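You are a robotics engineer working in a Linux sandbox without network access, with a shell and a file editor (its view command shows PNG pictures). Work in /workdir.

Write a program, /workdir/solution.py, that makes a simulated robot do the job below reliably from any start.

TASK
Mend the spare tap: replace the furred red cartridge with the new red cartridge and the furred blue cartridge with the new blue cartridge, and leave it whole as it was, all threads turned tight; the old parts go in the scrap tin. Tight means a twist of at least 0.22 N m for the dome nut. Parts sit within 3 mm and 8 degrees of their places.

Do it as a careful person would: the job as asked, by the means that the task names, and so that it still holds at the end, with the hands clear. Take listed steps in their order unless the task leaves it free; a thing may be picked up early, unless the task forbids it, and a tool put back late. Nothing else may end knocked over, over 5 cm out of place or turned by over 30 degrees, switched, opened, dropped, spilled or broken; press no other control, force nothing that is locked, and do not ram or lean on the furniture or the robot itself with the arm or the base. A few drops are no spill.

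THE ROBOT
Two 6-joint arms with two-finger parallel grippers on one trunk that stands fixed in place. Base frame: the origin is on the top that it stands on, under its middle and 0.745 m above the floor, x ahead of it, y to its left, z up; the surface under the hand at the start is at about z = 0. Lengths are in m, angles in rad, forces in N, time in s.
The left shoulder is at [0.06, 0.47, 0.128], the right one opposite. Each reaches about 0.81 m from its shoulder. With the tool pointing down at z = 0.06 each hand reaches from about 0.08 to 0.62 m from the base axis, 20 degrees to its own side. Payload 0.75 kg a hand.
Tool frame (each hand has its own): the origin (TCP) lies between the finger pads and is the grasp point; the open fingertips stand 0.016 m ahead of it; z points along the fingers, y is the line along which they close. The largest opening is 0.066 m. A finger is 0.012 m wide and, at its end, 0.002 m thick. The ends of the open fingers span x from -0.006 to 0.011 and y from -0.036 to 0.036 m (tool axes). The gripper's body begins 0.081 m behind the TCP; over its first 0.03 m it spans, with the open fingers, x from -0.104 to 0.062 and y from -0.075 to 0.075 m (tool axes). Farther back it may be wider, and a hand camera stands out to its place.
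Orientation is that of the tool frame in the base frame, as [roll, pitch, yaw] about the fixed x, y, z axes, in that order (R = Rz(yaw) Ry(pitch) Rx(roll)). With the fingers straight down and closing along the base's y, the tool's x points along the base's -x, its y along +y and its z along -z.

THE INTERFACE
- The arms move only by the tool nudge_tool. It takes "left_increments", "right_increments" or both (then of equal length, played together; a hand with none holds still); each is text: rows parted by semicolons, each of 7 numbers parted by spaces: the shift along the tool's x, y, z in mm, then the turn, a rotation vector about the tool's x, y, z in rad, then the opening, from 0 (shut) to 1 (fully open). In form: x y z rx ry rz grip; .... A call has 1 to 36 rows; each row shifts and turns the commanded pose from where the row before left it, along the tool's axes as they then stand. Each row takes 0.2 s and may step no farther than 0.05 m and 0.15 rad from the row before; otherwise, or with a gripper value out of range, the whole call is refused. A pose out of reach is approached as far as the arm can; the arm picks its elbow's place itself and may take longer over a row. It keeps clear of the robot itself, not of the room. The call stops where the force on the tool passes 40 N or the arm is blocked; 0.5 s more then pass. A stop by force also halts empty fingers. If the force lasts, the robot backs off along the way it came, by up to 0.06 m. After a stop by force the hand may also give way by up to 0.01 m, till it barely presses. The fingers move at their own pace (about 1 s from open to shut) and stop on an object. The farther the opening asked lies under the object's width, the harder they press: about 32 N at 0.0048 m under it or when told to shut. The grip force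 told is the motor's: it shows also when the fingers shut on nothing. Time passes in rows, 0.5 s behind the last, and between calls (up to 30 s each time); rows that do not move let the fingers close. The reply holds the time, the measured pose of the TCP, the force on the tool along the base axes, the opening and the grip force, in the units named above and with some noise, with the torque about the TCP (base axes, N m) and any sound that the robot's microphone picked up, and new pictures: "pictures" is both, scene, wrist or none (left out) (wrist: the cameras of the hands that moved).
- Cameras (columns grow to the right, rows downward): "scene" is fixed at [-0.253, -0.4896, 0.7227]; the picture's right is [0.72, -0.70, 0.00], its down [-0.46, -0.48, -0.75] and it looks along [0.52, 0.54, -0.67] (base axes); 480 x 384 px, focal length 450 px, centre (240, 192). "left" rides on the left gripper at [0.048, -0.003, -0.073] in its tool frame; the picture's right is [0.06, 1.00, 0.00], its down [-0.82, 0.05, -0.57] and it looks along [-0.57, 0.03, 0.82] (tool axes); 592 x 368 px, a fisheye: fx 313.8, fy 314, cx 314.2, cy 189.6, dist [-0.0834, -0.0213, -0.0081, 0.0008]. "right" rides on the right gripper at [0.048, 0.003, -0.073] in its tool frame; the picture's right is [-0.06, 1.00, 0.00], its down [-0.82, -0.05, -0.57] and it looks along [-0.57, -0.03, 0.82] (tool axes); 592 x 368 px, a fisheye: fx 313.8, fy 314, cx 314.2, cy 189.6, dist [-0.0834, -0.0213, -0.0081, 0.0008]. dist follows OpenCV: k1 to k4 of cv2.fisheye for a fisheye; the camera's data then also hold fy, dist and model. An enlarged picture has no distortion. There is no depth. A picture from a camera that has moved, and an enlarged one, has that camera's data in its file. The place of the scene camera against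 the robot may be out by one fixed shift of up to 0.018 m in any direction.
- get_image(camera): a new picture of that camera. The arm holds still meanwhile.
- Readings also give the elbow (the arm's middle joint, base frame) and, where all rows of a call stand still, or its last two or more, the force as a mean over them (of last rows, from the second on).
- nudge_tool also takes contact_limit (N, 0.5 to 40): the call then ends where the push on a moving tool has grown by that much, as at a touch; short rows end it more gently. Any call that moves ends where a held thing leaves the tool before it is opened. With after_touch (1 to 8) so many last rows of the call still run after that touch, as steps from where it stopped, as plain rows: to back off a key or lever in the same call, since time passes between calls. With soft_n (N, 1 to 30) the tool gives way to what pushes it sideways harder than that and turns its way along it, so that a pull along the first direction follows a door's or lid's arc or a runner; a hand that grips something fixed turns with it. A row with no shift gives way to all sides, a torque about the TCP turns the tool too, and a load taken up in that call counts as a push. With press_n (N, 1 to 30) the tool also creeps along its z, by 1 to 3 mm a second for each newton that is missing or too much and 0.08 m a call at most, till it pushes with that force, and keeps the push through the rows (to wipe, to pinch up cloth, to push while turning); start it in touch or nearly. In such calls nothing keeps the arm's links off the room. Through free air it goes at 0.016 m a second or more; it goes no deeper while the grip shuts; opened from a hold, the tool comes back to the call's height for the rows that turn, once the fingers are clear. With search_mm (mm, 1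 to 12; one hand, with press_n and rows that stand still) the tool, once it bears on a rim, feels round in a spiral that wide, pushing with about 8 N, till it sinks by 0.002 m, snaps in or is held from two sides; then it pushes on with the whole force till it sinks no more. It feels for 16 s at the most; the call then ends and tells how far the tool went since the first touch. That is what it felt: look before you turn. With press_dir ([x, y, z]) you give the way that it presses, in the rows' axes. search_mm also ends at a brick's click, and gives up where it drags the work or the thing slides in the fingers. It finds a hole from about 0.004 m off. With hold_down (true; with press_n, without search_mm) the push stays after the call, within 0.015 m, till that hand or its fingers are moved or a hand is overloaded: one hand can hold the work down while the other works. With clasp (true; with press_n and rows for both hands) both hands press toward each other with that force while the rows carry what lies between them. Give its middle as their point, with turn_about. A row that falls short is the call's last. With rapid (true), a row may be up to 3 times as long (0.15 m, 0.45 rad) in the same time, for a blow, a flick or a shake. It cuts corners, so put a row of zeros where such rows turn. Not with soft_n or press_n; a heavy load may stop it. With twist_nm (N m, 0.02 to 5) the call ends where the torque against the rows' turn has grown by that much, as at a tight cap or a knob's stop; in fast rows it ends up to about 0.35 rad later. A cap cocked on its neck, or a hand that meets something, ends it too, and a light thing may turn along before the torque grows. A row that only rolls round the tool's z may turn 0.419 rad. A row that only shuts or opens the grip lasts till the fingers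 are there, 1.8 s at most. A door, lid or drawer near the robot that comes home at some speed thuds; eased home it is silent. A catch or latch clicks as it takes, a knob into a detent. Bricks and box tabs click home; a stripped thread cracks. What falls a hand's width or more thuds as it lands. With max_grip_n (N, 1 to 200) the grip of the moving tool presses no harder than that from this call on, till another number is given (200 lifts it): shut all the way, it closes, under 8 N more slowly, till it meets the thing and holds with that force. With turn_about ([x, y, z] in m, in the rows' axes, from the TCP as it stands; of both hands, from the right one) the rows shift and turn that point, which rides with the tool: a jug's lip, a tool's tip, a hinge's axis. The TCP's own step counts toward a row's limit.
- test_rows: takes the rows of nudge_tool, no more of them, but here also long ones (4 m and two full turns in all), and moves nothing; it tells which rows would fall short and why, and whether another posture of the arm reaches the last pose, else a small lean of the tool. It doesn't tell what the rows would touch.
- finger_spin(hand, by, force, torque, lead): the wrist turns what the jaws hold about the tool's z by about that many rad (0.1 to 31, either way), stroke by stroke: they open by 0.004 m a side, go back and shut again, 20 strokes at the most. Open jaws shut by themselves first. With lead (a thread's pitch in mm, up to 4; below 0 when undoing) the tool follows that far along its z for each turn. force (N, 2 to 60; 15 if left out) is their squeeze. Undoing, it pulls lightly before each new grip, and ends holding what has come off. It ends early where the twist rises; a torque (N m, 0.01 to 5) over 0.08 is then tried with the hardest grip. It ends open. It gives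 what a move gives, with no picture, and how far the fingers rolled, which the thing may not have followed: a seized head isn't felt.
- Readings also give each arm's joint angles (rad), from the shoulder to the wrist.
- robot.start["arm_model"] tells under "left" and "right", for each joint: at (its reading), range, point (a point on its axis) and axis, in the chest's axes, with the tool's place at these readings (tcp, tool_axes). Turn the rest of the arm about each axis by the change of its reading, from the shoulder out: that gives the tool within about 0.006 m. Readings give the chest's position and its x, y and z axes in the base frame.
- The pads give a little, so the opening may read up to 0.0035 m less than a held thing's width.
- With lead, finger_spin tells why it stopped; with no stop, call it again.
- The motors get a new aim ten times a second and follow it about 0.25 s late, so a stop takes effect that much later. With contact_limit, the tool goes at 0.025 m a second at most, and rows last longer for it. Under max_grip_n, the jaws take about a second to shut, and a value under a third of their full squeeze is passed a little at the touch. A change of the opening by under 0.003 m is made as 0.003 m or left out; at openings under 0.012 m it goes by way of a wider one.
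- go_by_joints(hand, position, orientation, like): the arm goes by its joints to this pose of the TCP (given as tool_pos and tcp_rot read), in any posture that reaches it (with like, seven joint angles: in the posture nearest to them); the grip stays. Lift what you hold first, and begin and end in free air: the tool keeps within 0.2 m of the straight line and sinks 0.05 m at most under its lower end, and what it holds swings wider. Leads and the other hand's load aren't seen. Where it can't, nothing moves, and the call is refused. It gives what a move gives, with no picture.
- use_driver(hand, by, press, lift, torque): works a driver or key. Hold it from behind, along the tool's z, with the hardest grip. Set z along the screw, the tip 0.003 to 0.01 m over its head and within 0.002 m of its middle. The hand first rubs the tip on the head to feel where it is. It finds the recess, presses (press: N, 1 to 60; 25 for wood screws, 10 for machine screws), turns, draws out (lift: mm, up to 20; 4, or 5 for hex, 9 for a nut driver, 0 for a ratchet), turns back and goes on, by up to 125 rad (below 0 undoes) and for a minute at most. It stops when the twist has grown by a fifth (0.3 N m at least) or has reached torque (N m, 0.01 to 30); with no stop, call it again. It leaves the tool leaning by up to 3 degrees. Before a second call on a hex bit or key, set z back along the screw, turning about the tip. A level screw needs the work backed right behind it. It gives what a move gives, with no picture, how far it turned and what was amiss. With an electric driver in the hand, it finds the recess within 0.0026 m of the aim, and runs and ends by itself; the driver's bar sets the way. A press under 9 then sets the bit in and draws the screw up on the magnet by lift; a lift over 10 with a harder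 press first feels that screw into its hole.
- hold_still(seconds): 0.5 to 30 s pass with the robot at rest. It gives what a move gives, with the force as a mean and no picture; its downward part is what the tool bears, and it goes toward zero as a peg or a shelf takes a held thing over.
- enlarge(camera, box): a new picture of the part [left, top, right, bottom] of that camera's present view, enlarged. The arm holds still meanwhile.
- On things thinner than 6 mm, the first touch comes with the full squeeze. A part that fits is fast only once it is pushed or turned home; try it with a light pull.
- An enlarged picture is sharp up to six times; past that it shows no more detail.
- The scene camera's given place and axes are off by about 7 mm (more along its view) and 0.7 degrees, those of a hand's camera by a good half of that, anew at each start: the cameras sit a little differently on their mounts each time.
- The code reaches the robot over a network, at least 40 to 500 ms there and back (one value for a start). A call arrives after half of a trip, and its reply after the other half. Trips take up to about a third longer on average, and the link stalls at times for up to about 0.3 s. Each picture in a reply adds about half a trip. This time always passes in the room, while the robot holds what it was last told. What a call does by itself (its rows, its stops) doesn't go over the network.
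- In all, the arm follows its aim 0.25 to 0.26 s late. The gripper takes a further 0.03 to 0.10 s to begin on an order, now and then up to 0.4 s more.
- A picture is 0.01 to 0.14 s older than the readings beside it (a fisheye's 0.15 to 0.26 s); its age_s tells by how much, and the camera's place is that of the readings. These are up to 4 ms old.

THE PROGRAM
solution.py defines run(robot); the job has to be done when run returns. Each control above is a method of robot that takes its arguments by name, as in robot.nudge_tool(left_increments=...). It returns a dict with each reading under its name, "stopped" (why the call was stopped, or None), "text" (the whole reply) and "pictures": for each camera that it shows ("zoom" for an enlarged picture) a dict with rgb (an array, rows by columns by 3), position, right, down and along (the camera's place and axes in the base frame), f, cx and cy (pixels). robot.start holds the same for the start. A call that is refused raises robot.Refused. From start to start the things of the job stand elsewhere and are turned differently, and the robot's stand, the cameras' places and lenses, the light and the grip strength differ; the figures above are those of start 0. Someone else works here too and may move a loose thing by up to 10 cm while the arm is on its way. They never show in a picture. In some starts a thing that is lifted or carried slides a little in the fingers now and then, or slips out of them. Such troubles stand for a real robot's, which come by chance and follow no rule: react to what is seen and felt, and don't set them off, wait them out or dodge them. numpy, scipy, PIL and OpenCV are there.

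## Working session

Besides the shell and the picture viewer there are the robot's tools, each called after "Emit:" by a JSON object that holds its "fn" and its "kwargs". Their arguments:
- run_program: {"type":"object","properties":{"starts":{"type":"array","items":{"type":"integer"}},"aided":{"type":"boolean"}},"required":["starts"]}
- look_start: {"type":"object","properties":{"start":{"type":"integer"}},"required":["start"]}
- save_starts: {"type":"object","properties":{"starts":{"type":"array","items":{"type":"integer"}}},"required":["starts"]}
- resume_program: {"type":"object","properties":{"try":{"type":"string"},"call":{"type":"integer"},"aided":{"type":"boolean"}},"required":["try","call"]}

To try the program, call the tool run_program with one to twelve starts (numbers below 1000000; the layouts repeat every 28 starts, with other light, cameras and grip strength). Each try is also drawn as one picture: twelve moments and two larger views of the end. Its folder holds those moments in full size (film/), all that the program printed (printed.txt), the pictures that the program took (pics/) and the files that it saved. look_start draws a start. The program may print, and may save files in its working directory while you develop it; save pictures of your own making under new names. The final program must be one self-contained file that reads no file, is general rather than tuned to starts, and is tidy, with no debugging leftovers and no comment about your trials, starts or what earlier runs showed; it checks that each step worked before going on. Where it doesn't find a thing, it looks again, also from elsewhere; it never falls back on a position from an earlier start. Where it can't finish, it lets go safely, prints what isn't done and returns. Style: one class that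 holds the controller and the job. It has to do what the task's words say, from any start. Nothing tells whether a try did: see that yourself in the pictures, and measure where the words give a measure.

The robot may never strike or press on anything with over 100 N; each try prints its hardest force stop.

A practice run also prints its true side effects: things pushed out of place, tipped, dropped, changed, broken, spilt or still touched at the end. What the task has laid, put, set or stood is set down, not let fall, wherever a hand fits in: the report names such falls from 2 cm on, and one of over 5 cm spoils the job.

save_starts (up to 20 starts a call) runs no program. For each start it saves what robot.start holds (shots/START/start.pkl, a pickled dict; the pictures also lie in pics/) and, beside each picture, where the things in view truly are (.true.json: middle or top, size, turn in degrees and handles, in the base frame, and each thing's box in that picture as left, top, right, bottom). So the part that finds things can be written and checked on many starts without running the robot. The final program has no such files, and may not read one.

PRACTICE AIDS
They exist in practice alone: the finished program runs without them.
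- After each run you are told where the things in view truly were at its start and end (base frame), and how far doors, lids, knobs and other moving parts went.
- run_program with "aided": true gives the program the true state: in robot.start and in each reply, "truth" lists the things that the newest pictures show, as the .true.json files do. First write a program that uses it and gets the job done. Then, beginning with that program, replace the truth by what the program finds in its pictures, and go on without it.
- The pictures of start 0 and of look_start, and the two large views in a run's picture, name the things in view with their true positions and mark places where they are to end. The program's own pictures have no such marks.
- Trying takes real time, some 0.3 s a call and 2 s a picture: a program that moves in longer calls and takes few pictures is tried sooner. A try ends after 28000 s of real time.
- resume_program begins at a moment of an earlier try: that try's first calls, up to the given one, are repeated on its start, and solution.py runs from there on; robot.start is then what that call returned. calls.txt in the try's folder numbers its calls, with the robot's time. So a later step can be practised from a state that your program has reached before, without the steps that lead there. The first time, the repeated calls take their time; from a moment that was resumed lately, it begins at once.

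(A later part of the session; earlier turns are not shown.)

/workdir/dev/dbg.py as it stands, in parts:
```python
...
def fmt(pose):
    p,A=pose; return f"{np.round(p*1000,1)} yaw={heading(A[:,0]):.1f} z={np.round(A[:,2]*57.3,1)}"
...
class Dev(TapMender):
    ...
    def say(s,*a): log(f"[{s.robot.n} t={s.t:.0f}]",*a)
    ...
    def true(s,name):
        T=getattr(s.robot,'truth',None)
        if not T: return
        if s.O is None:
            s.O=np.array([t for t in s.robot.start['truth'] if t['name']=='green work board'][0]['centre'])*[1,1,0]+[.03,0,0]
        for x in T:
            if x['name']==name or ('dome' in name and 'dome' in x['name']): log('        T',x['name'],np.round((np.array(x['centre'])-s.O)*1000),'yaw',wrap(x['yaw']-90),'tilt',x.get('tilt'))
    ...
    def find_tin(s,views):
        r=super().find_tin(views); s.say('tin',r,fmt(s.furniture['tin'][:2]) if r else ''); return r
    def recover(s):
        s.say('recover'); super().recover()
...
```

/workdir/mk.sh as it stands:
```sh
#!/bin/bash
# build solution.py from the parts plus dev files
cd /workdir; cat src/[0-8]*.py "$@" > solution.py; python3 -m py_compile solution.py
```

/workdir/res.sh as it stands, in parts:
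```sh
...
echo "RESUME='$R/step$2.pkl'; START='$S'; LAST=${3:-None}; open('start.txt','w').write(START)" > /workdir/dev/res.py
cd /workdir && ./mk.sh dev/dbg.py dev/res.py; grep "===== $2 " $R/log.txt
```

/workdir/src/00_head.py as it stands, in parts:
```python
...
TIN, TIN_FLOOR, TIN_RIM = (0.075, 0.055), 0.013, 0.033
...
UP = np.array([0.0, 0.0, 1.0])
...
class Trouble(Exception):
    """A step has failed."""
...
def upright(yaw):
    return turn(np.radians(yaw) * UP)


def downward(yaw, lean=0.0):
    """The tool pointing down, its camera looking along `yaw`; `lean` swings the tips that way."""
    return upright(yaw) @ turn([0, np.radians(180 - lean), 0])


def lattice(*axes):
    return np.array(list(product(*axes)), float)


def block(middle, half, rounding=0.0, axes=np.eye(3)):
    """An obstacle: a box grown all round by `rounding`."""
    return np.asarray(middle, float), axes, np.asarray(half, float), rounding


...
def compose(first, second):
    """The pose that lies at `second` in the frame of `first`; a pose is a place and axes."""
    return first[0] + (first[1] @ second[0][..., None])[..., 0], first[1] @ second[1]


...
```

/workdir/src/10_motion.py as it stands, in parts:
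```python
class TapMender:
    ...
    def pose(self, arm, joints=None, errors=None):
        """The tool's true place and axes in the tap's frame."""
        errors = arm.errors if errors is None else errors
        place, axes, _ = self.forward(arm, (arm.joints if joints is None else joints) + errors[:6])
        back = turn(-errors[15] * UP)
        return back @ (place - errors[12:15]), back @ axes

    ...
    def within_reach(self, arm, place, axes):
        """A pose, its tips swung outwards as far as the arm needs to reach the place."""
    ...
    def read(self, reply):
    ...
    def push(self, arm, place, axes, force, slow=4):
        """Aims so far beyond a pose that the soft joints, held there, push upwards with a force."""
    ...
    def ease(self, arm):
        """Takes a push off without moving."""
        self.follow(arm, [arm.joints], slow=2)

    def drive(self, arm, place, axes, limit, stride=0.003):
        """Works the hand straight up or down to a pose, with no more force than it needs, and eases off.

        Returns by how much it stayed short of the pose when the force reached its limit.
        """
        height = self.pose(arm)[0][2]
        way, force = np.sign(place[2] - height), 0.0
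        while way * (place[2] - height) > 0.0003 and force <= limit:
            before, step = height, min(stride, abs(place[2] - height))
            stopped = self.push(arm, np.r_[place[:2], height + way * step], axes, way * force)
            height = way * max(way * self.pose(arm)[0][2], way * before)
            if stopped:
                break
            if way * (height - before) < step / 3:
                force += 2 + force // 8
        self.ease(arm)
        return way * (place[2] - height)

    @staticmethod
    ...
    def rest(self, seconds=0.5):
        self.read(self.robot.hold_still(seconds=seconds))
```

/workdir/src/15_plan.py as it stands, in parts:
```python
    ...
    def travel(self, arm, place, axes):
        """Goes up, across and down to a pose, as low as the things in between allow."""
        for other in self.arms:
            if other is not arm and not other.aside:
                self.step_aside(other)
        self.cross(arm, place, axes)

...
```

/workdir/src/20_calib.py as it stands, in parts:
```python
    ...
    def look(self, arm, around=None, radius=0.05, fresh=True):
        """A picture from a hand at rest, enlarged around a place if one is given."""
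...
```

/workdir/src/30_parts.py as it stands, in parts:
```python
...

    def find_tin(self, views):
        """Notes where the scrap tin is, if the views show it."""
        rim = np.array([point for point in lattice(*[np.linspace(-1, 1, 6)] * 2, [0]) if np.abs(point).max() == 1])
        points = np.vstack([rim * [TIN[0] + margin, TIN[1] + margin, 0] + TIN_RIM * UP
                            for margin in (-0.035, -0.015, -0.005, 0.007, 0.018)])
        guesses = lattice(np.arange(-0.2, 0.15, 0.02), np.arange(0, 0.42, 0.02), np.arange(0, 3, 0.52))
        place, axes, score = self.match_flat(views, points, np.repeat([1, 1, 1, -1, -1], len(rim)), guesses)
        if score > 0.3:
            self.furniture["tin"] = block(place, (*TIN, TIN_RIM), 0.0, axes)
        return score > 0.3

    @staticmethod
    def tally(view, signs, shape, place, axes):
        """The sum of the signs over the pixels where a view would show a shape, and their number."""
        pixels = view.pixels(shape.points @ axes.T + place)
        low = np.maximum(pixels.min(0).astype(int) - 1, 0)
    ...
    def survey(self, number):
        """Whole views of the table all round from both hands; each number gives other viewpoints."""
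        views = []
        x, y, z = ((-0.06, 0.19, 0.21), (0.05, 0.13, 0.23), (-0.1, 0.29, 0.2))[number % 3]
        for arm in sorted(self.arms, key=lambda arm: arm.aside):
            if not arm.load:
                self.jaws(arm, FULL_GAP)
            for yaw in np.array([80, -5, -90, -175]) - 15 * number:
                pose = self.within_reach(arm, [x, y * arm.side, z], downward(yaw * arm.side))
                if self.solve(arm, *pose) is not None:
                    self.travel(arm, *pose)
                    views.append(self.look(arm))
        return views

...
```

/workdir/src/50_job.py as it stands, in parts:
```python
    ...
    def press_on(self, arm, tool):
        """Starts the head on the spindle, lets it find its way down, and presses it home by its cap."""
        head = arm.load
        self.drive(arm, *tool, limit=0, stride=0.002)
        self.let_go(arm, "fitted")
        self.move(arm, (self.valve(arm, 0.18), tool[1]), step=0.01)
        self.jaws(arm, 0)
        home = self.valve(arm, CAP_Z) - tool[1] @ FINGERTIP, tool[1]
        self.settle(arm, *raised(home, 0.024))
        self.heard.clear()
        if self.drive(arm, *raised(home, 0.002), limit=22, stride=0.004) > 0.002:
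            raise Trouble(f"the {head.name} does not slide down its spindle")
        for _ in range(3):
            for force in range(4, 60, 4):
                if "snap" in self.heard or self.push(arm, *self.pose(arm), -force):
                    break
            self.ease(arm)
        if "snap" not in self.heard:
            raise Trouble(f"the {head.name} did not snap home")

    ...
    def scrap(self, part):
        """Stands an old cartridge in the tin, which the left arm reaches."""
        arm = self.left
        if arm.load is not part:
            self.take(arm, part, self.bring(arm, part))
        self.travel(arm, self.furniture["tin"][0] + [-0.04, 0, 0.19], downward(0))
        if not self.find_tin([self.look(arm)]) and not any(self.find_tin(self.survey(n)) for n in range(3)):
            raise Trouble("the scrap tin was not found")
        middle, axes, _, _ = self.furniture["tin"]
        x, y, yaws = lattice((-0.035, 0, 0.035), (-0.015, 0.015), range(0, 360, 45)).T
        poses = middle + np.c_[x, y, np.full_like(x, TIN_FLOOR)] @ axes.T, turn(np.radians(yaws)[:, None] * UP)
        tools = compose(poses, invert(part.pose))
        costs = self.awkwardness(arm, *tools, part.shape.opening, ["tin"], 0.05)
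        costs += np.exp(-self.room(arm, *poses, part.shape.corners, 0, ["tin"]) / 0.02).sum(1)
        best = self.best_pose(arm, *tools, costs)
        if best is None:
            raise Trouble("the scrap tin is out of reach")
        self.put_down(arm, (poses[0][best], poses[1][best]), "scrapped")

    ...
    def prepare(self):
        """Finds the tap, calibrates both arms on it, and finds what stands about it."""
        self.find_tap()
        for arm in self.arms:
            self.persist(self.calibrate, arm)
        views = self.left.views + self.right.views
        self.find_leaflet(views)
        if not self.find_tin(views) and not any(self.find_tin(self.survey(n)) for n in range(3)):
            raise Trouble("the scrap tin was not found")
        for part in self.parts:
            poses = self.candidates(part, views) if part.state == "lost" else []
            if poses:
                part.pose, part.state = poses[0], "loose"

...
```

```bash
cd /workdir && grep -v "^        T" runs/026_start8/log.txt | grep -v "roll -300\|tap moved\|moved by" | cut -c1-330 | sed 's/  */ /g'
```

```text
[371 t=674] ===== 8 fitting the hot tap head cpu 0
[371 t=674] take left hot tap head [-140.9 268.3 28.5] yaw=179.9 z=[ -0. -0. -57.3]
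[375 t=680] seen take 1 hot tap head mid [-141. 267.7 25. ] [-141. 267.7 9. ] yaw=0.2 z=[ 0. 0. 57.3] agree [0.56]
[383 t=692] shut l p=[-141.1 267.9 29.8] e=[-0.3 0.1 0.2] F=[ 0.9 0.2 -1. ] Mz=0.02 gap=53.9 gf=32.8
[389 t=699] in hand [-0.1 -0. 20.8] yaw=180.0 z=[ -0. 0. -57.3] -> [ 0.5 -0.1 21.2] yaw=180.0 z=[ -0. 0. -57.3]
[389 t=699] seen hand 2 hot tap head mid [ 2.2 88.2 174. ] [ 2.3 88. 158. ] yaw=0.0 z=[-0.4 0.6 57.3] agree [0.33]
[400 t=714] settle 10 calls miss 0.62
[406 t=723] drive [ 0.9 90.4 153.1] to [ 0.5 90.1 143.2] 0:150.2(0.8,3) 0:147.5(0.5,2) 0:145.4(0.6,2) 0:144.1(0.9,5) 0:144.0(0.6,-7)
[406 t=723] short 0.9 l p=[ 0.8 89.4 144. ] e=[-0.3 -0.2 -0.2] F=[ 5. -6.4 -1.4] Mz=-0.01 gap=53.7 gf=32.7
[421 t=745] drive [ 4. 90.1 179.1] to [ 4.6 90. 156.5] 0:173.6(0.7,-2) 0:167.4(1.4,5) 0:162.2(0.7,6) 0:161.7(0.5,5) 2:161.2(0.4,15) 4:161.2(0.4,9) 6:161.2(0.5,8) 8:161.0(0.5,16) 11:156.7(1.1,14)
[421 t=745] short 0.2 l p=[ 4.2 91.1 156.8] e=[ 0.1 -0.1 0.3] F=[ 5.9 -8.6 11.5] Mz=0.03 gap=0.0 gf=26.0
[422 t=747] press -4 l p=[ 4.1 91.2 156.7] e=[-0.2 -0.3 0.3] F=[ 1.1 -1.1 11.5] Mz=0.0 gap=0.0 gf=25.6
[423 t=748] press -8 l p=[ 4. 91.5 156.5] e=[-0.2 -0.4 0.3] F=[-2.3 3.4 13.4] Mz=0.01 gap=0.0 gf=25.7
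[424 t=750] press -12 l p=[ 3.8 92. 156.1] e=[-0.5 -0.5 0.3] F=[ 9.4 -14.6 26.6] Mz=-0.02 gap=0.0 gf=25.8
[425 t=752] press -16 l p=[ 3.8 92.2 155.9] e=[-0.6 -0.4 0.5] F=[ 2.1 -3.3 25.4] Mz=-0.01 gap=0.0 gf=25.7
 | call 426 stopped in row 3 (left hand): the force on the tool passed its limit a None
[426 t=753] press -20 l p=[ 3.4 92.5 156.2] e=[-0.9 -0.5 0.5] F=[-5.8 10. -3.4] Mz=-0.01 gap=0.2 gf=0.6
[428 t=755] press -4 l p=[ 3.4 92.7 156. ] e=[-0.6 -0.4 0.5] F=[-5.6 8.5 7.1] Mz=0.04 gap=0.0 gf=0.1
[429 t=757] press -8 l p=[ 3.4 92.7 155.9] e=[-0.6 -0.3 0.5] F=[ 1.2 -0.8 16.8] Mz=-0.04 gap=0.0 gf=0.2
[430 t=758] press -12 l p=[ 3.4 92.8 155.8] e=[-0.5 -0.3 0.5] F=[-6.8 11. 14.4] Mz=0.01 gap=0.0 gf=0.0
[431 t=760] press -16 l p=[ 3.4 93. 155.8] e=[-0.5 -0.3 0.5] F=[-6.3 10.2 18.2] Mz=-0.02 gap=0.0 gf=0.1
[432 t=762] press -20 l p=[ 3.4 93.2 155.6] e=[-0.5 -0.3 0.5] F=[ 9.5 -12.1 36.6] Mz=-0.05 gap=0.0 gf=0.0
 | call 433 heard: snap stopped in row 5 (left hand): the force on the tool passed its limit a 'snap'
[433 t=763] press -24 l p=[ 3.8 92.9 155.2] e=[-0.5 -0.3 0.5] F=[-1.5 0.9 0.5] Mz=0.01 gap=0.0 gf=0.1
[436 t=766] ===== 9 fetching the new blue cartridge cpu 1
[444 t=784] seen insp 4 new blue cartridge mid [106.6 -41. 41.8] [108.6 -41. 10.9] yaw=-179.1 z=[ 0. 0. 57.3] agree [0.7, 0.52]
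[444 t=784] ===== 10 taking off the cold tap head cpu 3
[454 t=799] shut r p=[ 0.2 -89.8 127.1] e=[ 0.2 0.2 -0.1] F=[ 4.6 6.5 -0.2] Mz=-0.05 gap=53.6 gf=32.6
 | call 456 heard: pop 'pop'
[466 t=817] drive [ 0.2 -89.8 127.1] to [ 0. -90. 152.5] 0:127.3(0.2,-18) 2:129.3(0.1,-18) 2:130.7(0.3,-19) 2:132.5(0.3,-18) 2:133.1(0.2,-17) 4:135.5(0.4,-11) 4:135.6(0.4,-16) 6:137.6(0.4,-21) 6:140.1(0.8,-15) 6:141.3(1.1,-15) 6:152.5(3.4,-7)
[466 t=817] short 0.0 r p=[ 2.9 -87.4 153.5] e=[ 1. -0.8 0. ] F=[ 3.4 5.5 -3.6] Mz=0.0 gap=53.6 gf=33.4
[467 t=818] put_down right cold tap head [ -5. -270. 9.] yaw=-89.9 z=[-0. 0. 57.3]
[478 t=839] drive [ -6.2 -269.5 38.8] to [ -5. -270. 17.1] 0:35.0(0.3,6) 0:31.8(0.5,6) 0:28.5(0.4,10) 0:27.8(0.7,13) 2:26.3(0.2,15) 2:25.0(0.3,18) 2:24.6(0.3,18) 4:24.2(0.2,16)
[478 t=839] short 7.1 r p=[ -4.8 -270.1 24.3] e=[ 0.6 0.3 -90.2] F=[ 1. 1.5 12.7] Mz=0.03 gap=52.7 gf=30.9
[480 t=842] put [ -4.6 -270. 9. ] yaw=-90.1 z=[-0. -0. 57.3]
[480 t=842] ===== 11 taking off the cold dome nut cpu 5
[488 t=854] shut r p=[ -0.1 -90.1 85.8] e=[ -0.2 -0.5 -101.6] F=[ 9.5 10.6 -0.4] Mz=0.01 gap=47.3 gf=32.7
[501 t=884] shut r p=[ 0.3 -89.1 89.4] e=[ 0. -0.4 -101.6] F=[-12.5 -12.3 0.2] Mz=0.01 gap=46.9 gf=32.8
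[512 t=911] shut r p=[ -0. -91.4 89.8] e=[ 0. -0.3 -101.7] F=[6. 5. 8.3] Mz=0.02 gap=46.1 gf=32.5
[525 t=941] shut r p=[ 0. -89.8 91.1] e=[ -0.5 -0.4 -101.6] F=[-3. -1.6 0.9] Mz=-0.05 gap=46.1 gf=33.1
[532 t=957] drive [ 0. -90. 91.3] to [ 0. -90. 99.3] 0:94.8(0.9,-9) 0:97.0(0.9,-10) 0:95.5(0.4,0) 2:100.2(1.7,-8)
[532 t=957] short -0.9 r p=[ 1.4 -88.5 100.3] e=[ 0.1 -0.5 -162.1] F=[-2.5 -2.3 -6.1] Mz=-0.01 gap=46.1 gf=33.2
[552 t=988] drive [ 1.4 -88.5 100.3] to [ 0. -90. 151.5] 0:98.7(0.4,-0) 2:104.7(1.9,-6) 2:106.7(2.5,-9) 2:109.1(2.7,-9) 2:112.3(3.4,-8) 2:115.3(2.9,-9) 2:118.3(3.0,-9) 2:122.7(3.7,-6) 2:126.7(4.7,-8) 2:129.2(3.4,-9) 2:132.3(2.4,-8) 2:135.7(3.2,-8) 2:139.0(3.0,-9) 2:141.8(3.0,-9) 2:144.4(2.8,-8) 2:148.9(3.3,-8) 2:150.9(2.6,
[552 t=988] short -1.9 r p=[ 2.9 -85.6 155. ] e=[ -0.7 0.4 -162.2] F=[-4.3 -4.1 -5.9] Mz=-0.03 gap=46.1 gf=32.2
[553 t=989] put_down right cold dome nut [-140. -225. 9.] yaw=150.0 z=[ 0. 0. 57.3]
[563 t=1011] drive [-140. -225.3 36.7] to [-140. -225. 15.5] 0:34.3(1.3,5) 0:32.1(1.7,5) 0:29.8(2.1,7) 0:26.3(1.5,5) 0:25.5(1.7,20) 2:25.2(1.7,24) 4:24.6(1.9,26)
[563 t=1011] short 9.1 r p=[-138.6 -223.7 24.6] e=[ 0.3 -0.3 -12.2] F=[ 0.1 -1.4 15.5] Mz=-0.01 gap=46.1 gf=32.9
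[565 t=1014] put [-138.5 -223.6 9. ] yaw=150.0 z=[-0. -0. 57.3]
[565 t=1014] ===== 12 taking off the furred blue cartridge cpu 7
[576 t=1029] shut r p=[ -1. -90.2 122. ] e=[ 0. -0.3 0.1] F=[10.3 10.6 0.8] Mz=0.02 gap=6.8 gf=32.7
[585 t=1042] drive [ -1. -90.2 122. ] to [ 0. -90. 145.2] 0:126.9(0.5,-8) 0:129.0(0.5,-8) 0:132.6(0.2,-8) 0:135.5(0.6,-9) 0:137.7(0.4,-6) 0:140.9(1.2,-8) 0:144.7(0.6,-6) 0:149.3(1.7,-3)
[585 t=1042] short -4.1 r p=[ 1.4 -89. 149.3] e=[ 0.5 -0.6 0. ] F=[-5.8 -5.3 -2.3] Mz=0.0 gap=6.8 gf=32.7
[586 t=1043] ===== 13 scrapping the furred blue cartridge cpu 7
[586 t=1043] put_down right furred blue cartridge [-140. 114.5 9. ] yaw=-90.0 z=[ 0. -0. 57.3]
[589 t=1050] in hand [ 0. -0. 59.] yaw=0.1 z=[ -0. 0. -57.3] -> [-0.1 0. 58.2] yaw=-0.3 z=[ -0.8 -0. -57.3]
[589 t=1050] seen hand 5 furred blue cartridge mid [-136.1 112.5 80.6] [-135.6 114. 49.7] yaw=-89.5 z=[-0.8 0.9 57.3] agree [0.27]
[596 t=1060] drive [-139.4 112.7 71.6] to [-140. 113.6 55.2] 0:69.5(0.2,-0) 0:68.6(0.9,1) 2:68.1(0.6,12) 4:68.3(0.6,-3)
[596 t=1060] short 12.9 r p=[-140.1 115.7 68.5] e=[-0.2 -1.5 89.6] F=[ 2.8 11.1 0.9] Mz=-0.01 gap=6.8 gf=33.0
[598 t=1063] put [-139.9 117.2 9. ] yaw=-90.1 z=[-0. -0. 57.3]
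[598 t=1063] take left furred blue cartridge [-139.9 117.2 68.2] yaw=-90.1 z=[ 0. 0. -57.3]
[603 t=1077] seen take 6 furred blue cartridge mid [-140.7 118.3 39.9] [-140.7 120.3 9. ] yaw=-89.8 z=[-0. -0. 57.3] agree [0.53]
[607 t=1083] shut l p=[-141. 119.9 68.7] e=[ 0.2 -0.2 90.1] F=[ 1.3 -3.2 0.5] Mz=-0.03 gap=6.8 gf=33.0
[611 t=1091] tin True [-15.2 214.1 0. ] yaw=93.4 z=[ 0. 0. 57.3]
[611 t=1091] put_down left furred blue cartridge [-32.3 248.1 13. ] yaw=180.0 z=[ 0. 0. 57.3]
[614 t=1093] in hand [-0.2 -0. 59.7] yaw=-0.0 z=[ -0. 0. -57.3] -> [-0. 0. 59.6] yaw=-0.3 z=[ -0.3 0.1 -57.3]
[614 t=1093] seen hand 7 furred blue cartridge mid [-34.6 248.4 82.1] [-33. 248.4 51.2] yaw=-179.6 z=[ 0.7 0.1 57.3] agree [0.33]
[622 t=1105] drive [-32.5 249.5 82.9] to [-32.7 248.1 60.6] 0:77.6(1.5,2) 0:76.4(2.1,4) 0:73.0(0.6,5) 0:72.5(1.5,11) 2:72.4(1.7,15) 4:72.3(1.9,17)
[622 t=1105] short 11.7 l p=[-31.8 246.4 72.3] e=[-0.1 -0.8 -0.3] F=[-2.9 4.9 10.3] Mz=0.0 gap=6.8 gf=32.8
[624 t=1109] put [-31. 246.3 13. ] yaw=-180.0 z=[-0. 0. 57.3]
[624 t=1109] ===== 14 fitting the new blue cartridge cpu 9
[624 t=1109] take right new blue cartridge [108.6 -41. 70.1] yaw=-179.1 z=[ 0. 0. -57.3]
[629 t=1117] seen take 8 new blue cartridge mid [107.2 -39.8 41.8] [109.2 -39.7 10.9] yaw=-178.0 z=[ 0. 0. 57.3] agree [0.63]
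[637 t=1129] shut r p=[109.5 -39.6 68.9] e=[-0.2 0.3 2. ] F=[6.5 5.8 0.5] Mz=-0.01 gap=6.8 gf=32.8
[643 t=1135] in hand [-0.1 -0. 58. ] yaw=-0.0 z=[ -0. 0. -57.3] -> [ 0.7 -0.1 58.5] yaw=-0.5 z=[ -0.3 0. -57.3]
[643 t=1135] seen hand 9 new blue cartridge mid [ -4.1 -91.9 137.6] [ -2.2 -91.9 106.7] yaw=-179.4 z=[ 0.2 0. 57.3] agree [0.47]
[665 t=1168] drive [ 0.3 -90.4 143.7] to [ 0.4 -89.9 113.5] 0:142.1(1.5,0) 0:139.9(2.0,6) 0:140.4(0.2,-3) 2:135.3(1.0,4) 2:134.1(1.2,4) 2:132.0(1.3,6) 2:130.3(0.9,5) 2:128.7(1.1,5) 2:126.1(1.2,5) 2:124.0(1.3,6) 2:121.8(0.9,4) 2:121.5(0.6,12) 4:121.4(0.6,13) 6:121.4(0.6,17) 8:121.3(0.5,16)
[665 t=1168] short 7.9 r p=[ 0.1 -90.3 121.4] e=[ 0.2 -0.3 -0.4] F=[2.8 3.7 8.5] Mz=0.02 gap=6.8 gf=32.9
[667 t=1171] ===== 15 fitting the cold dome nut cpu 10
[667 t=1171] take right cold dome nut [-138.5 -223.6 27.5] yaw=-30.0 z=[ 0. 0. -57.3]
[671 t=1178] seen take 10 cold dome nut mid [-138.6 -223.3 26.5] [-138.6 -223.3 9. ] yaw=150.0 z=[-0. -0. 57.3] agree [0.65]
[675 t=1185] shut r p=[-138.2 -223.1 29. ] e=[ 0.5 -0.2 149.4] F=[6.1 8.6 0.7] Mz=-0.02 gap=47.3 gf=33.8
[702 t=1225] drive [ -0. -89.8 153.7] to [ 0.2 -89.9 89. ] 0:151.3(1.3,3) 0:148.0(0.6,6) 0:146.4(0.5,5) 0:144.2(1.3,3) 0:141.0(0.3,5) 0:137.8(0.3,4) 0:134.5(0.6,6) 0:132.6(0.6,5) 0:131.1(1.6,5) 0:130.3(0.2,4) 2:125.5(1.2,4) 2:119.5(0.5,5) 2:114.5(0.2,4) 2:110.3(0.3,4) 2:106.5(0.8,5) 2:100.3(1.4,4) 2:95.2(1.3,1) 2:94.3(1.4,1
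[702 t=1225] short 5.1 r p=[ -1.2 -90.1 94.3] e=[ 0.2 -0.4 -162. ] F=[-7. -7.3 1. ] Mz=-0.02 gap=47.3 gf=32.7
[712 t=1238] shut r p=[ -0.3 -89.8 92.3] e=[ 0.4 -0.1 -161.8] F=[10.6 10.9 0.2] Mz=-0.01 gap=47.1 gf=33.1
[715 t=1251] roll 300 r p=[ -0.3 -88.8 90.9] e=[ 0.3 -0.1 -101. ] F=[5.7 5.7 6. ] Mz=0.08 gap=46.6 gf=31.9
[722 t=1266] shut r p=[ 0. -90.2 90. ] e=[ -0.2 0.2 -161.5] F=[12.6 13.4 -0.2] Mz=0.01 gap=46.6 gf=32.7
[725 t=1276] roll 300 r p=[ -0.6 -89.1 88.8] e=[ 0.3 0.4 -101.1] F=[5.6 6.3 1.1] Mz=0.06 gap=46.1 gf=31.5
[738 t=1299] settle 9 calls miss 0.65
[739 t=1301] shut r p=[ 0.1 -90.5 89. ] e=[ -0.4 -0.3 -161.7] F=[-6.1 -7.9 -0.5] Mz=-0.06 gap=46.1 gf=32.5
[742 t=1311] roll 300 r p=[ -0.6 -89.3 87.7] e=[ -0.3 0.2 -101.1] F=[-2.9 -2.8 0.2] Mz=0.05 gap=46.1 gf=32.5
[750 t=1328] shut r p=[ 0.6 -90.3 88. ] e=[ -0.5 -0.2 -161.4] F=[ 6.7 9.3 -0.2] Mz=-0.03 gap=46.1 gf=32.3
 | call 753 stopped in row 14 (right hand): the torque grew by the amount asked; t None
[753 t=1340] roll 300 r p=[ -2.4 -90.3 86.9] e=[0.3 0.8 1.8] F=[-2.5 -0.9 -0.3] Mz=-0.44 gap=46.1 gf=32.8
[760 t=1348] tighten True 7 r p=[ -2.4 -90.3 86.9] e=[0.3 0.9 1.5] F=[-1.8 -1.8 -0.7] Mz=0.48 gap=46.1 gf=33.3
[763 t=1353] ===== 16 fitting the cold tap head cpu 11
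[763 t=1353] take right cold tap head [ -4.6 -270. 28.5] yaw=89.9 z=[ 0. 0. -57.3]
[767 t=1359] seen take 11 cold tap head mid [ -5.9 -271. 25. ] [ -5.9 -271. 9. ] yaw=-90.1 z=[-0. -0. 57.3] agree [0.74]
[777 t=1373] settle 9 calls miss 1.09
[778 t=1374] shut r p=[ -6.3 -272.5 28.2] e=[ -0.2 -0.4 -90.6] F=[12.5 4.5 -0.3] Mz=0.0 gap=53.6 gf=33.2
[784 t=1382] in hand [ 1.6 -0. 19.2] yaw=180.0 z=[ -0. 0. -57.3] -> [ 1.2 0.1 19.7] yaw=-180.0 z=[ -0. -0. -57.3]
[784 t=1382] seen hand 12 cold tap head mid [ 0.1 -93.6 160.6] [ -0. -93.9 144.6] yaw=-0.4 z=[ 0.3 1. 57.3] agree [0.27]
[794 t=1396] drive [ 1.2 -90.2 151.7] to [ 1.2 -90.1 141.7] 0:148.3(1.7,2) 0:144.5(1.8,5) 0:142.8(0.6,5) 0:142.8(0.6,5)
[794 t=1396] short 1.1 r p=[ 0.7 -89.8 142.8] e=[-0. 0.1 -0. ] F=[-0.7 -0.7 1.1] Mz=0.02 gap=53.4 gf=32.5
[809 t=1417] drive [ 4.4 -89.2 179.6] to [ 4.6 -90. 156.5] 0:173.9(1.2,4) 0:169.9(1.1,4) 0:163.2(2.0,6) 0:158.0(2.2,6) 0:157.8(0.7,-3) 2:155.8(0.5,8)
[809 t=1417] short -0.7 r p=[ 5.1 -89.9 155.8] e=[ 0.1 -0.1 0.1] F=[4.5 3. 9.5] Mz=0.02 gap=0.0 gf=25.4
[810 t=1419] press -4 r p=[ 5.1 -89.9 155.7] e=[ 0.1 -0.1 0.1] F=[ 4.2 4.9 13.5] Mz=0.02 gap=0.0 gf=25.8
[811 t=1420] press -8 r p=[ 5. -90.1 155.4] e=[ 0.1 -0.2 0.1] F=[ 0. 2.1 13.5] Mz=-0.02 gap=0.0 gf=26.1
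[812 t=1422] press -12 r p=[ 4.8 -90.6 155.3] e=[ 0.3 -0.3 0.2] F=[11.4 11.9 25.5] Mz=0.02 gap=0.0 gf=25.6
 | call 813 heard: snap 'snap'
[813 t=1424] press -16 r p=[ 4.6 -90.7 154.4] e=[ 0.3 -0.3 0.1] F=[12. 11.6 30.1] Mz=0.04 gap=0.0 gf=25.7
[817 t=1428] recover
[822 t=1433] recover
```

View /workdir/runs/026_start8/film.png

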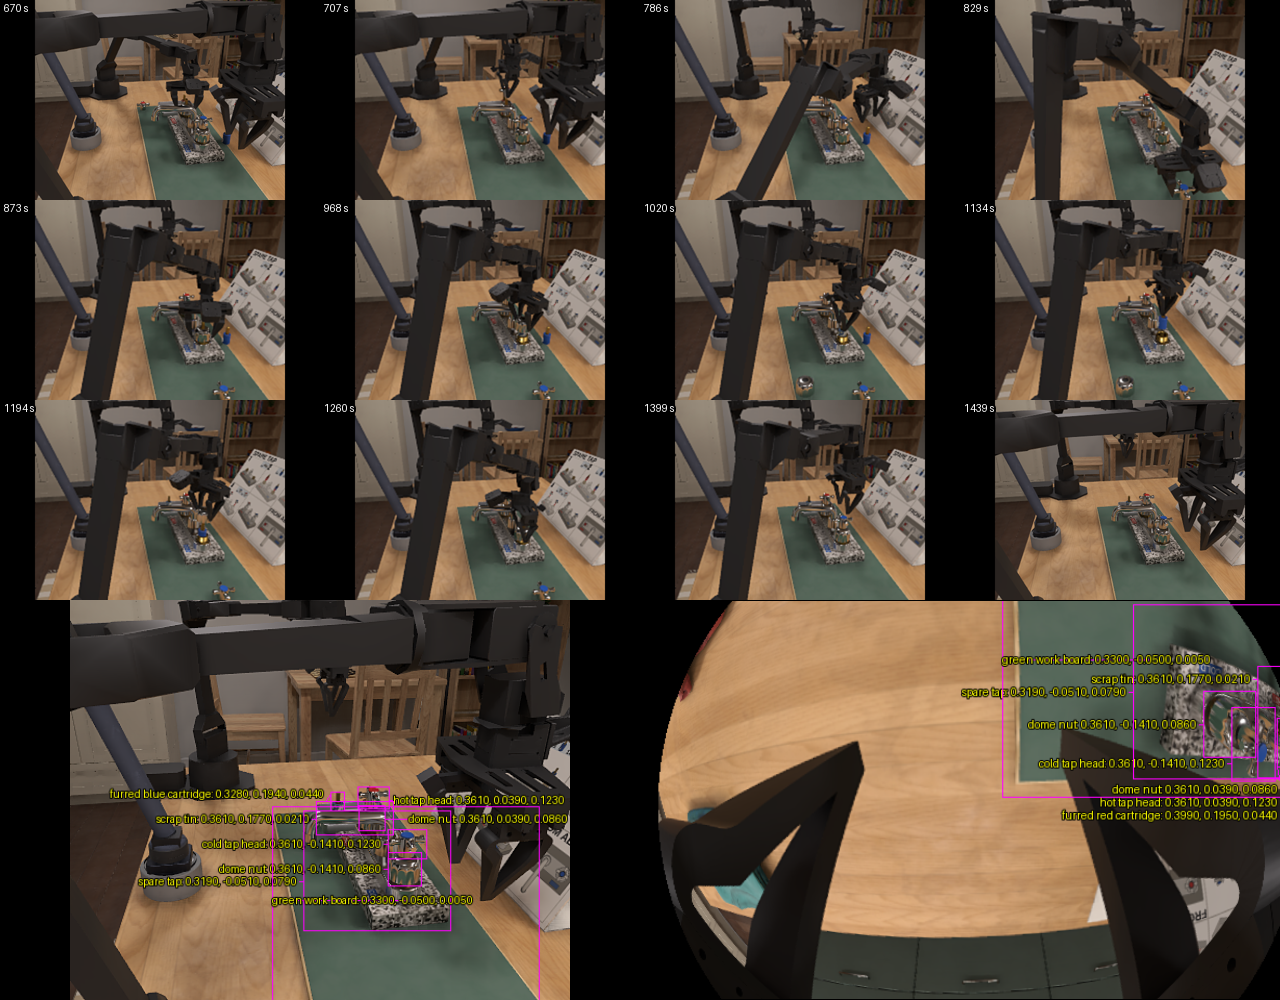

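```bash
cd /workdir && python3 - <<'E'
def sub(p,a,b):
    s=open(p).read(); assert a in s,(p,a); open(p,'w').write(s.replace(a,b))
sub('src/10_motion.py','''                force += 2 + force // 8
''','''                force += 2 + force // 8
            elif way * (height - before) > 1.2 * step:
                force = max(force - 2, 0)
''')
sub('src/50_job.py','''        for _ in range(3):
            for force in range(4, 60, 4):
                if "snap" in self.heard or self.push(arm, *self.pose(arm), -force):
                    break
            self.ease(arm)
''','''        for forces in (range(4, 60, 4), (12, 28), (12, 36), (12, 44)):
            for force in forces:
                if "snap" in self.heard or self.push(arm, *self.pose(arm), -force, slow=3):
                    break
            self.ease(arm)
''')
sub('src/50_job.py','''        self.travel(arm, self.furniture["tin"][0] + [-0.04, 0, 0.19], downward(0))
        if not self.find_tin([self.look(arm)]) and not any(self.find_tin(self.survey(n)) for n in range(3)):
            raise Trouble("the scrap tin was not found")
''','''        views = []
        for yaw in (-90, 0):
            self.travel(arm, *self.within_reach(arm, self.furniture["tin"][0] + upright(yaw) @ [-0.03, 0, 0.23],
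                                                downward(yaw)))
            views.append(self.look(arm))
        self.find_tin(views)
''')
sub('src/50_job.py','''        if not self.find_tin(views) and not any(self.find_tin(self.survey(n)) for n in range(3)):
            raise Trouble("the scrap tin was not found")
''','''        self.find_tin(views)
''')
s=open('src/30_parts.py').read()
old=s[s.index("    def find_tin"):s.index("    @staticmethod\n    def tally")]
s=s.replace(old,'''    def find_tin(self, views):
        """Notes where the scrap tin is, from the given views or from further ones."""
        rim = np.array([point for point in lattice(*[np.linspace(-1, 1, 6)] * 2, [0]) if np.abs(point).max() == 1])
        points = np.vstack([rim * [TIN[0] + margin, TIN[1] + margin, 0] + TIN_RIM * UP
                            for margin in (-0.035, -0.015, -0.005, 0.007, 0.018)])
        guesses = lattice(np.arange(-0.2, 0.15, 0.015), np.arange(0, 0.42, 0.015), np.arange(0, 3, 0.393))
        for number in range(4):
            place, axes, score = self.match_flat(views, points, np.repeat([1, 1, 1, -1, -1], len(rim)), guesses)
            if score > 0.4:
                self.furniture["tin"] = block(place, (*TIN, TIN_RIM), 0.0, axes)
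                return
            views = self.survey(number)
        raise Trouble("the scrap tin was not found")

''')
open('src/30_parts.py','w').write(s)
sub('dev/dbg.py',"""        r=super().find_tin(views); s.say('tin',r,fmt(s.furniture['tin'][:2]) if r else ''); return r
""","""        super().find_tin(views); s.true('scrap tin')
    def match_flat(s,*a):
        r=super().match_flat(*a); s.say('flat',fmt(r[:2]),round(r[2],2)); return r
    def audit(s,arm,tag):
        if not s.robot.start.get('truth'): return
        s.rest(); s.robot.get_image(camera=arm.name); s.robot.n; part=arm.load; pose=compose(s.pose(arm),part.pose); mid=pose[0]+pose[1]@part.shape.middle
        s.true('nothing')
        c=[x for x in s.robot.truth if x['name']==part.name or 'dome' in x['name'] and 'dome' in part.name]
        if not c: s.say('  AUDIT',tag,part.name,'not in view, gap',arm.gap); return
        x=min(c,key=lambda x:np.linalg.norm(np.array(x['centre'])-s.O-mid)); d=(np.array(x['centre'])-s.O-mid)@s.pose(arm)[1]*1000
        s.say('  AUDIT' if np.linalg.norm(d)>3.5 or abs(x.get('tilt',0)-np.degrees(np.arccos(min(pose[1][2,2],1))))>2.5 else '  audit',tag,part.name,np.round(d,1),'tilt',x.get('tilt'),round(np.degrees(np.arccos(min(pose[1][2,2],1)))),'gap',arm.gap)
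    def cross(s,arm,place,axes):
        super().cross(arm,place,axes)
        if arm.load: s.audit(arm,'carried')
""")
E
./mk.sh dev/dbg.py
```

```text
(no output)
```

Emit:
{"fn": "run_program", "kwargs": {"starts": [0,1,2,3,4,5], "aided": true}}

```text
start 0: the program ran to its end; ended at 200 s after 116 calls; force stops 0; side effects: none; picture: runs/027_start0/film.png
truly, at the start (base frame, m): new red cartridge middle [0.13, -0.271, 0.04], turned -118.0 degrees; new blue cartridge middle [0.403, -0.045, 0.025], turned -142.0 degrees; dome nut middle [0.26, 0.04, 0.086], turned -90.0 degrees; hot tap head middle [0.26, 0.04, 0.123], turned -90.0 degrees; dome nut middle [0.26, -0.14, 0.086], turned -90.0 degrees; cold tap head middle [0.26, -0.14, 0.123], turned -90.0 degrees; scrap top [0.26, 0.178, 0.013], turned -90.0 degrees; spare tap middle [0.219, -0.05, 0.079], turned -90.0 degrees; scrap tin middle [0.26, 0.178, 0.021], turned -90.0 degrees; spare tap leaflet middle [0.512, 0.008, 0.133], turned -90.0 degrees; green work board middle [0.23, -0.05, 0.005], turned -90.0 degrees
truly, at the end (base frame, m): new red cartridge middle [0.12, -0.274, 0.04], turned -178.0 degrees; new blue cartridge middle [0.403, -0.045, 0.025], turned -142.0 degrees; dome nut middle [0.26, 0.04, 0.086], turned -90.0 degrees; hot tap head middle [0.26, 0.04, 0.123], turned -90.0 degrees; dome nut middle [0.26, -0.14, 0.086], turned -90.0 degrees; cold tap head middle [0.26, -0.14, 0.123], turned -90.0 degrees; scrap top [0.26, 0.178, 0.013], turned -90.0 degrees; scrap tin middle [0.26, 0.178, 0.021], turned -90.0 degrees; spare tap middle [0.219, -0.05, 0.079], turned -90.0 degrees; green work board middle [0.23, -0.05, 0.005], turned -90.0 degrees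; spare tap leaflet middle [0.512, 0.008, 0.133], turned -90.0 degrees
trouble at 85 1 fetching the new red cartridge the right arm has no clear way to [-0.1  0.1  0.1]
trouble at 88 1 fetching the new red cartridge the right arm has no clear way to [-0.1  0.1  0.1]
trouble at 91 1 fetching the new red cartridge the right arm has no clear way to [-0.1  0.1  0.1]
trouble at 93 1 fetching the new red cartridge the right arm has no clear way to [-0.1  0.1  0.1]
trouble at 95 1 fetching the new red cartridge the right arm has no clear way to [-0.1  0.1  0.1]
Stopped because the right arm has no clear way to [-0.1  0.1  0.1]. Not done: fetching the new red cartridge, taking off the hot tap head, taking off the hot dome nut, taking off the furred red cartridge, scrapping the furred red cartridge, fitting the new red cartridge, fitting the hot dome nut, fitting the hot tap head, fetching the new blue cartridge, taking off the cold tap head, taking off the cold dome nut, taking off the furred blue cartridge, scrapping the furred blue cartridge, fitting the new blue cartridge, fitting the cold dome nut, fitting the cold tap head.

start 1: the program ran to its end; ended at 1807 s after 884 calls; force stops 0; side effects: none; picture: runs/027_start1/film.png
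truly, at the start (base frame, m): new red cartridge middle [0.21, -0.249, 0.04], turned -85.0 degrees; new blue cartridge middle [0.313, -0.235, 0.04], turned 5.0 degrees; dome nut middle [0.36, 0.04, 0.086], turned -90.0 degrees; hot tap head middle [0.36, 0.04, 0.123], turned -90.0 degrees; dome nut middle [0.36, -0.14, 0.086], turned -90.0 degrees; cold tap head middle [0.36, -0.14, 0.123], turned -90.0 degrees; scrap top [0.36, 0.178, 0.013], turned -90.0 degrees; spare tap middle [0.319, -0.05, 0.079], turned -90.0 degrees; green work board middle [0.33, -0.05, 0.005], turned -90.0 degrees; scrap tin middle [0.36, 0.178, 0.021], turned -90.0 degrees; spare tap leaflet middle [0.631, -0.12, 0.133], turned -93.0 degrees
truly, at the end (base frame, m): new red cartridge middle [0.358, 0.04, 0.094], turned -90.0 degrees; dome nut middle [0.36, 0.04, 0.086], turned 59.0 degrees; hot tap head middle [0.36, 0.04, 0.123], turned -90.0 degrees; dome nut middle [0.361, -0.14, 0.086], turned -28.0 degrees; cold tap head middle [0.361, -0.14, 0.123], turned -90.0 degrees; furred red cartridge middle [0.396, 0.194, 0.044], turned 0.0 degrees; furred blue cartridge middle [0.323, 0.194, 0.044], turned -90.0 degrees; scrap top [0.36, 0.178, 0.013], turned -90.0 degrees; scrap tin middle [0.36, 0.178, 0.021], turned -90.0 degrees; spare tap middle [0.319, -0.05, 0.079], turned -90.0 degrees; green work board middle [0.33, -0.05, 0.005], turned -90.0 degrees; spare tap leaflet middle [0.631, -0.12, 0.133], turned -93.0 degrees
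trouble at 14 calibrate the left camera's pictures do not fit the tap
trouble at 277 6 fitting the new red cartridge the left arm cannot reach [-0.1  0.1  0.1]

start 2: the program ran to its end; ended at 214 s after 123 calls; force stops 0; side effects: none; picture: runs/027_start2/film.png
truly, at the start (base frame, m): new red cartridge middle [0.171, -0.198, 0.04], turned 7.0 degrees; new blue cartridge middle [0.415, -0.258, 0.014], turned -91.0 degrees; dome nut middle [0.26, 0.09, 0.086], turned -90.0 degrees; hot tap head middle [0.26, 0.09, 0.123], turned -90.0 degrees; dome nut middle [0.26, -0.09, 0.086], turned -90.0 degrees; cold tap head middle [0.26, -0.09, 0.123], turned -90.0 degrees; scrap top [0.26, 0.228, 0.013], turned -90.0 degrees; spare tap middle [0.219, 0.0, 0.079], turned -90.0 degrees; scrap tin middle [0.26, 0.228, 0.021], turned -90.0 degrees; green work board middle [0.23, 0.0, 0.005], turned -90.0 degrees; spare tap leaflet middle [0.529, 0.111, 0.133], turned -95.0 degrees
truly, at the end (base frame, m): new red cartridge middle [0.143, -0.224, 0.04], turned 37.0 degrees; new blue cartridge middle [0.415, -0.258, 0.014], turned -91.0 degrees; dome nut middle [0.26, 0.09, 0.086], turned -90.0 degrees; hot tap head middle [0.26, 0.09, 0.123], turned -90.0 degrees; dome nut middle [0.26, -0.09, 0.086], turned -90.0 degrees; cold tap head middle [0.26, -0.09, 0.123], turned -90.0 degrees; scrap top [0.26, 0.228, 0.013], turned -90.0 degrees; scrap tin middle [0.26, 0.228, 0.021], turned -90.0 degrees; spare tap middle [0.219, 0.0, 0.079], turned -90.0 degrees; spare tap leaflet middle [0.529, 0.111, 0.133], turned -95.0 degrees; green work board middle [0.23, 0.0, 0.005], turned -90.0 degrees
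trouble at 92 1 fetching the new red cartridge the right arm has no clear way to [-0.1  0.1  0.1]
trouble at 95 1 fetching the new red cartridge the right arm has no clear way to [-0.1  0.1  0.1]
trouble at 97 1 fetching the new red cartridge the right arm has no clear way to [-0.1  0.1  0.1]
trouble at 99 1 fetching the new red cartridge the right arm has no clear way to [-0.1  0.1  0.1]
trouble at 101 1 fetching the new red cartridge the right arm has no clear way to [-0.1  0.1  0.1]
Stopped because the right arm has no clear way to [-0.1  0.1  0.1]. Not done: fetching the new red cartridge, taking off the hot tap head, taking off the hot dome nut, taking off the furred red cartridge, scrapping the furred red cartridge, fitting the new red cartridge, fitting the hot dome nut, fitting the hot tap head, fetching the new blue cartridge, taking off the cold tap head, taking off the cold dome nut, taking off the furred blue cartridge, scrapping the furred blue cartridge, fitting the new blue cartridge, fitting the cold dome nut, fitting the cold tap head.

start 3: the program ran to its end; ended at 1512 s after 889 calls; force stops 2, the hardest at 40 N; side effects: none; picture: runs/027_start3/film.png
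truly, at the start (base frame, m): new red cartridge middle [0.227, -0.203, 0.04], turned -132.0 degrees; new blue cartridge middle [0.395, -0.22, 0.04], turned -164.0 degrees; dome nut middle [0.31, 0.09, 0.086], turned -90.0 degrees; hot tap head middle [0.31, 0.09, 0.123], turned -90.0 degrees; dome nut middle [0.31, -0.09, 0.086], turned -90.0 degrees; cold tap head middle [0.31, -0.09, 0.123], turned -90.0 degrees; scrap top [0.31, 0.228, 0.013], turned -90.0 degrees; spare tap middle [0.269, 0.0, 0.079], turned -90.0 degrees; scrap tin middle [0.31, 0.228, 0.021], turned -90.0 degrees; green work board middle [0.28, 0.0, 0.005], turned -90.0 degrees; spare tap leaflet middle [0.549, 0.104, 0.133], turned -91.0 degrees
truly, at the end (base frame, m): new red cartridge middle [0.309, 0.089, 0.094], turned -89.0 degrees; new blue cartridge middle [0.309, -0.09, 0.094], turned -91.0 degrees; dome nut middle [0.311, 0.089, 0.086], turned 47.0 degrees; hot tap head middle [0.311, 0.089, 0.123], turned -89.0 degrees; dome nut middle [0.311, -0.091, 0.086], turned 45.0 degrees; cold tap head middle [0.311, -0.091, 0.123], turned -91.0 degrees; furred red cartridge middle [0.313, 0.241, 0.044], turned 1.0 degrees; furred blue cartridge middle [0.273, 0.245, 0.044], turned -90.0 degrees; scrap tin middle [0.311, 0.227, 0.021], turned -90.0 degrees; spare tap leaflet middle [0.549, 0.104, 0.133], turned -91.0 degrees; spare tap middle [0.27, -0.001, 0.079], turned -90.0 degrees; green work board middle [0.281, 0.0, 0.005], turned -90.0 degrees
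trouble at 623 13 scrapping the furred blue cartridge the right arm cannot reach [-0.1  0.1  0.1]

start 4: the program ran to its end; ended at 1824 s after 941 calls; force stops 2, the hardest at 40 N; side effects: none; picture: runs/027_start4/film.png
truly, at the start (base frame, m): new red cartridge middle [0.299, -0.24, 0.04], turned 39.0 degrees; new blue cartridge middle [0.5, -0.036, 0.016], turned 76.0 degrees; dome nut middle [0.36, 0.09, 0.086], turned -90.0 degrees; hot tap head middle [0.36, 0.09, 0.123], turned -90.0 degrees; dome nut middle [0.36, -0.09, 0.086], turned -90.0 degrees; cold tap head middle [0.36, -0.09, 0.123], turned -90.0 degrees; scrap top [0.36, 0.228, 0.013], turned -90.0 degrees; spare tap middle [0.319, 0.0, 0.079], turned -90.0 degrees; green work board middle [0.33, 0.0, 0.005], turned -90.0 degrees; scrap tin middle [0.36, 0.228, 0.021], turned -90.0 degrees; spare tap leaflet middle [0.62, -0.01, 0.133], turned -89.0 degrees
truly, at the end (base frame, m): new red cartridge middle [0.358, 0.091, 0.094], turned -90.0 degrees; dome nut middle [0.36, 0.091, 0.086], turned 62.0 degrees; hot tap head middle [0.36, 0.091, 0.123], turned -91.0 degrees; dome nut middle [0.36, -0.089, 0.086], turned 40.0 degrees; cold tap head middle [0.36, -0.089, 0.123], turned -91.0 degrees; furred red cartridge middle [0.396, 0.245, 0.044], turned 0.0 degrees; furred blue cartridge middle [0.322, 0.246, 0.044], turned -90.0 degrees; scrap top [0.361, 0.228, 0.013], turned -90.0 degrees; scrap tin middle [0.361, 0.228, 0.021], turned -90.0 degrees; spare tap middle [0.318, 0.001, 0.079], turned -90.0 degrees; green work board middle [0.33, 0.0, 0.005], turned -90.0 degrees

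start 5: the program ran to its end; ended at 1367 s after 792 calls; force stops 0; side effects: none; picture: runs/027_start5/film.png
truly, at the start (base frame, m): new red cartridge middle [0.272, -0.22, 0.04], turned 152.0 degrees; new blue cartridge middle [0.464, -0.135, 0.04], turned 99.0 degrees; dome nut middle [0.36, 0.04, 0.086], turned -90.0 degrees; hot tap head middle [0.36, 0.04, 0.123], turned -90.0 degrees; dome nut middle [0.36, -0.14, 0.086], turned -90.0 degrees; cold tap head middle [0.36, -0.14, 0.123], turned -90.0 degrees; scrap top [0.36, 0.178, 0.013], turned -90.0 degrees; spare tap middle [0.319, -0.05, 0.079], turned -90.0 degrees; scrap tin middle [0.36, 0.178, 0.021], turned -90.0 degrees; green work board middle [0.33, -0.05, 0.005], turned -90.0 degrees; spare tap leaflet middle [0.632, -0.092, 0.133], turned -87.0 degrees
truly, at the end (base frame, m): new red cartridge middle [0.272, -0.22, 0.04], turned 152.0 degrees; new blue cartridge middle [0.464, -0.135, 0.04], turned 99.0 degrees; dome nut middle [0.36, 0.04, 0.086], turned -90.0 degrees; hot tap head middle [0.36, 0.04, 0.123], turned -90.0 degrees; dome nut middle [0.359, -0.14, 0.086], turned -90.0 degrees; cold tap head middle [0.359, -0.14, 0.123], turned -90.0 degrees; furred red cartridge middle [0.357, 0.04, 0.094], turned -90.0 degrees; scrap top [0.36, 0.178, 0.013], turned -90.0 degrees; scrap tin middle [0.36, 0.178, 0.021], turned -90.0 degrees; spare tap middle [0.318, -0.05, 0.079], turned -90.0 degrees; green work board middle [0.33, -0.05, 0.005], turned -90.0 degrees; spare tap leaflet middle [0.632, -0.092, 0.133], turned -87.0 degrees
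trouble at 14 calibrate the left camera's pictures do not fit the tap
trouble at 186 0 finding the things the scrap tin was not found
trouble at 359 0 finding the things the scrap tin was not found
trouble at 532 0 finding the things the scrap tin was not found
trouble at 705 0 finding the things the scrap tin was not found
trouble at 722 calibrate the left camera's pictures do not fit the tap
trouble at 738 calibrate the left camera's pictures do not fit the tap
trouble at 754 calibrate the left camera's pictures do not fit the tap
trouble at 770 calibrate the left camera's pictures do not fit the tap
trouble at 786 calibrate the left camera's pictures do not fit the tap
trouble at 786 0 finding the things the left camera's pictures do not fit the tap
Stopped because the left camera's pictures do not fit the tap. Not done: finding the things, fetching the new red cartridge, taking off the hot tap head, taking off the hot dome nut, taking off the furred red cartridge, scrapping the furred red cartridge, fitting the new red cartridge, fitting the hot dome nut, fitting the hot tap head, fetching the new blue cartridge, taking off the cold tap head, taking off the cold dome nut, taking off the furred blue cartridge, scrapping the furred blue cartridge, fitting the new blue cartridge, fitting the cold dome nut, fitting the cold tap head.
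```

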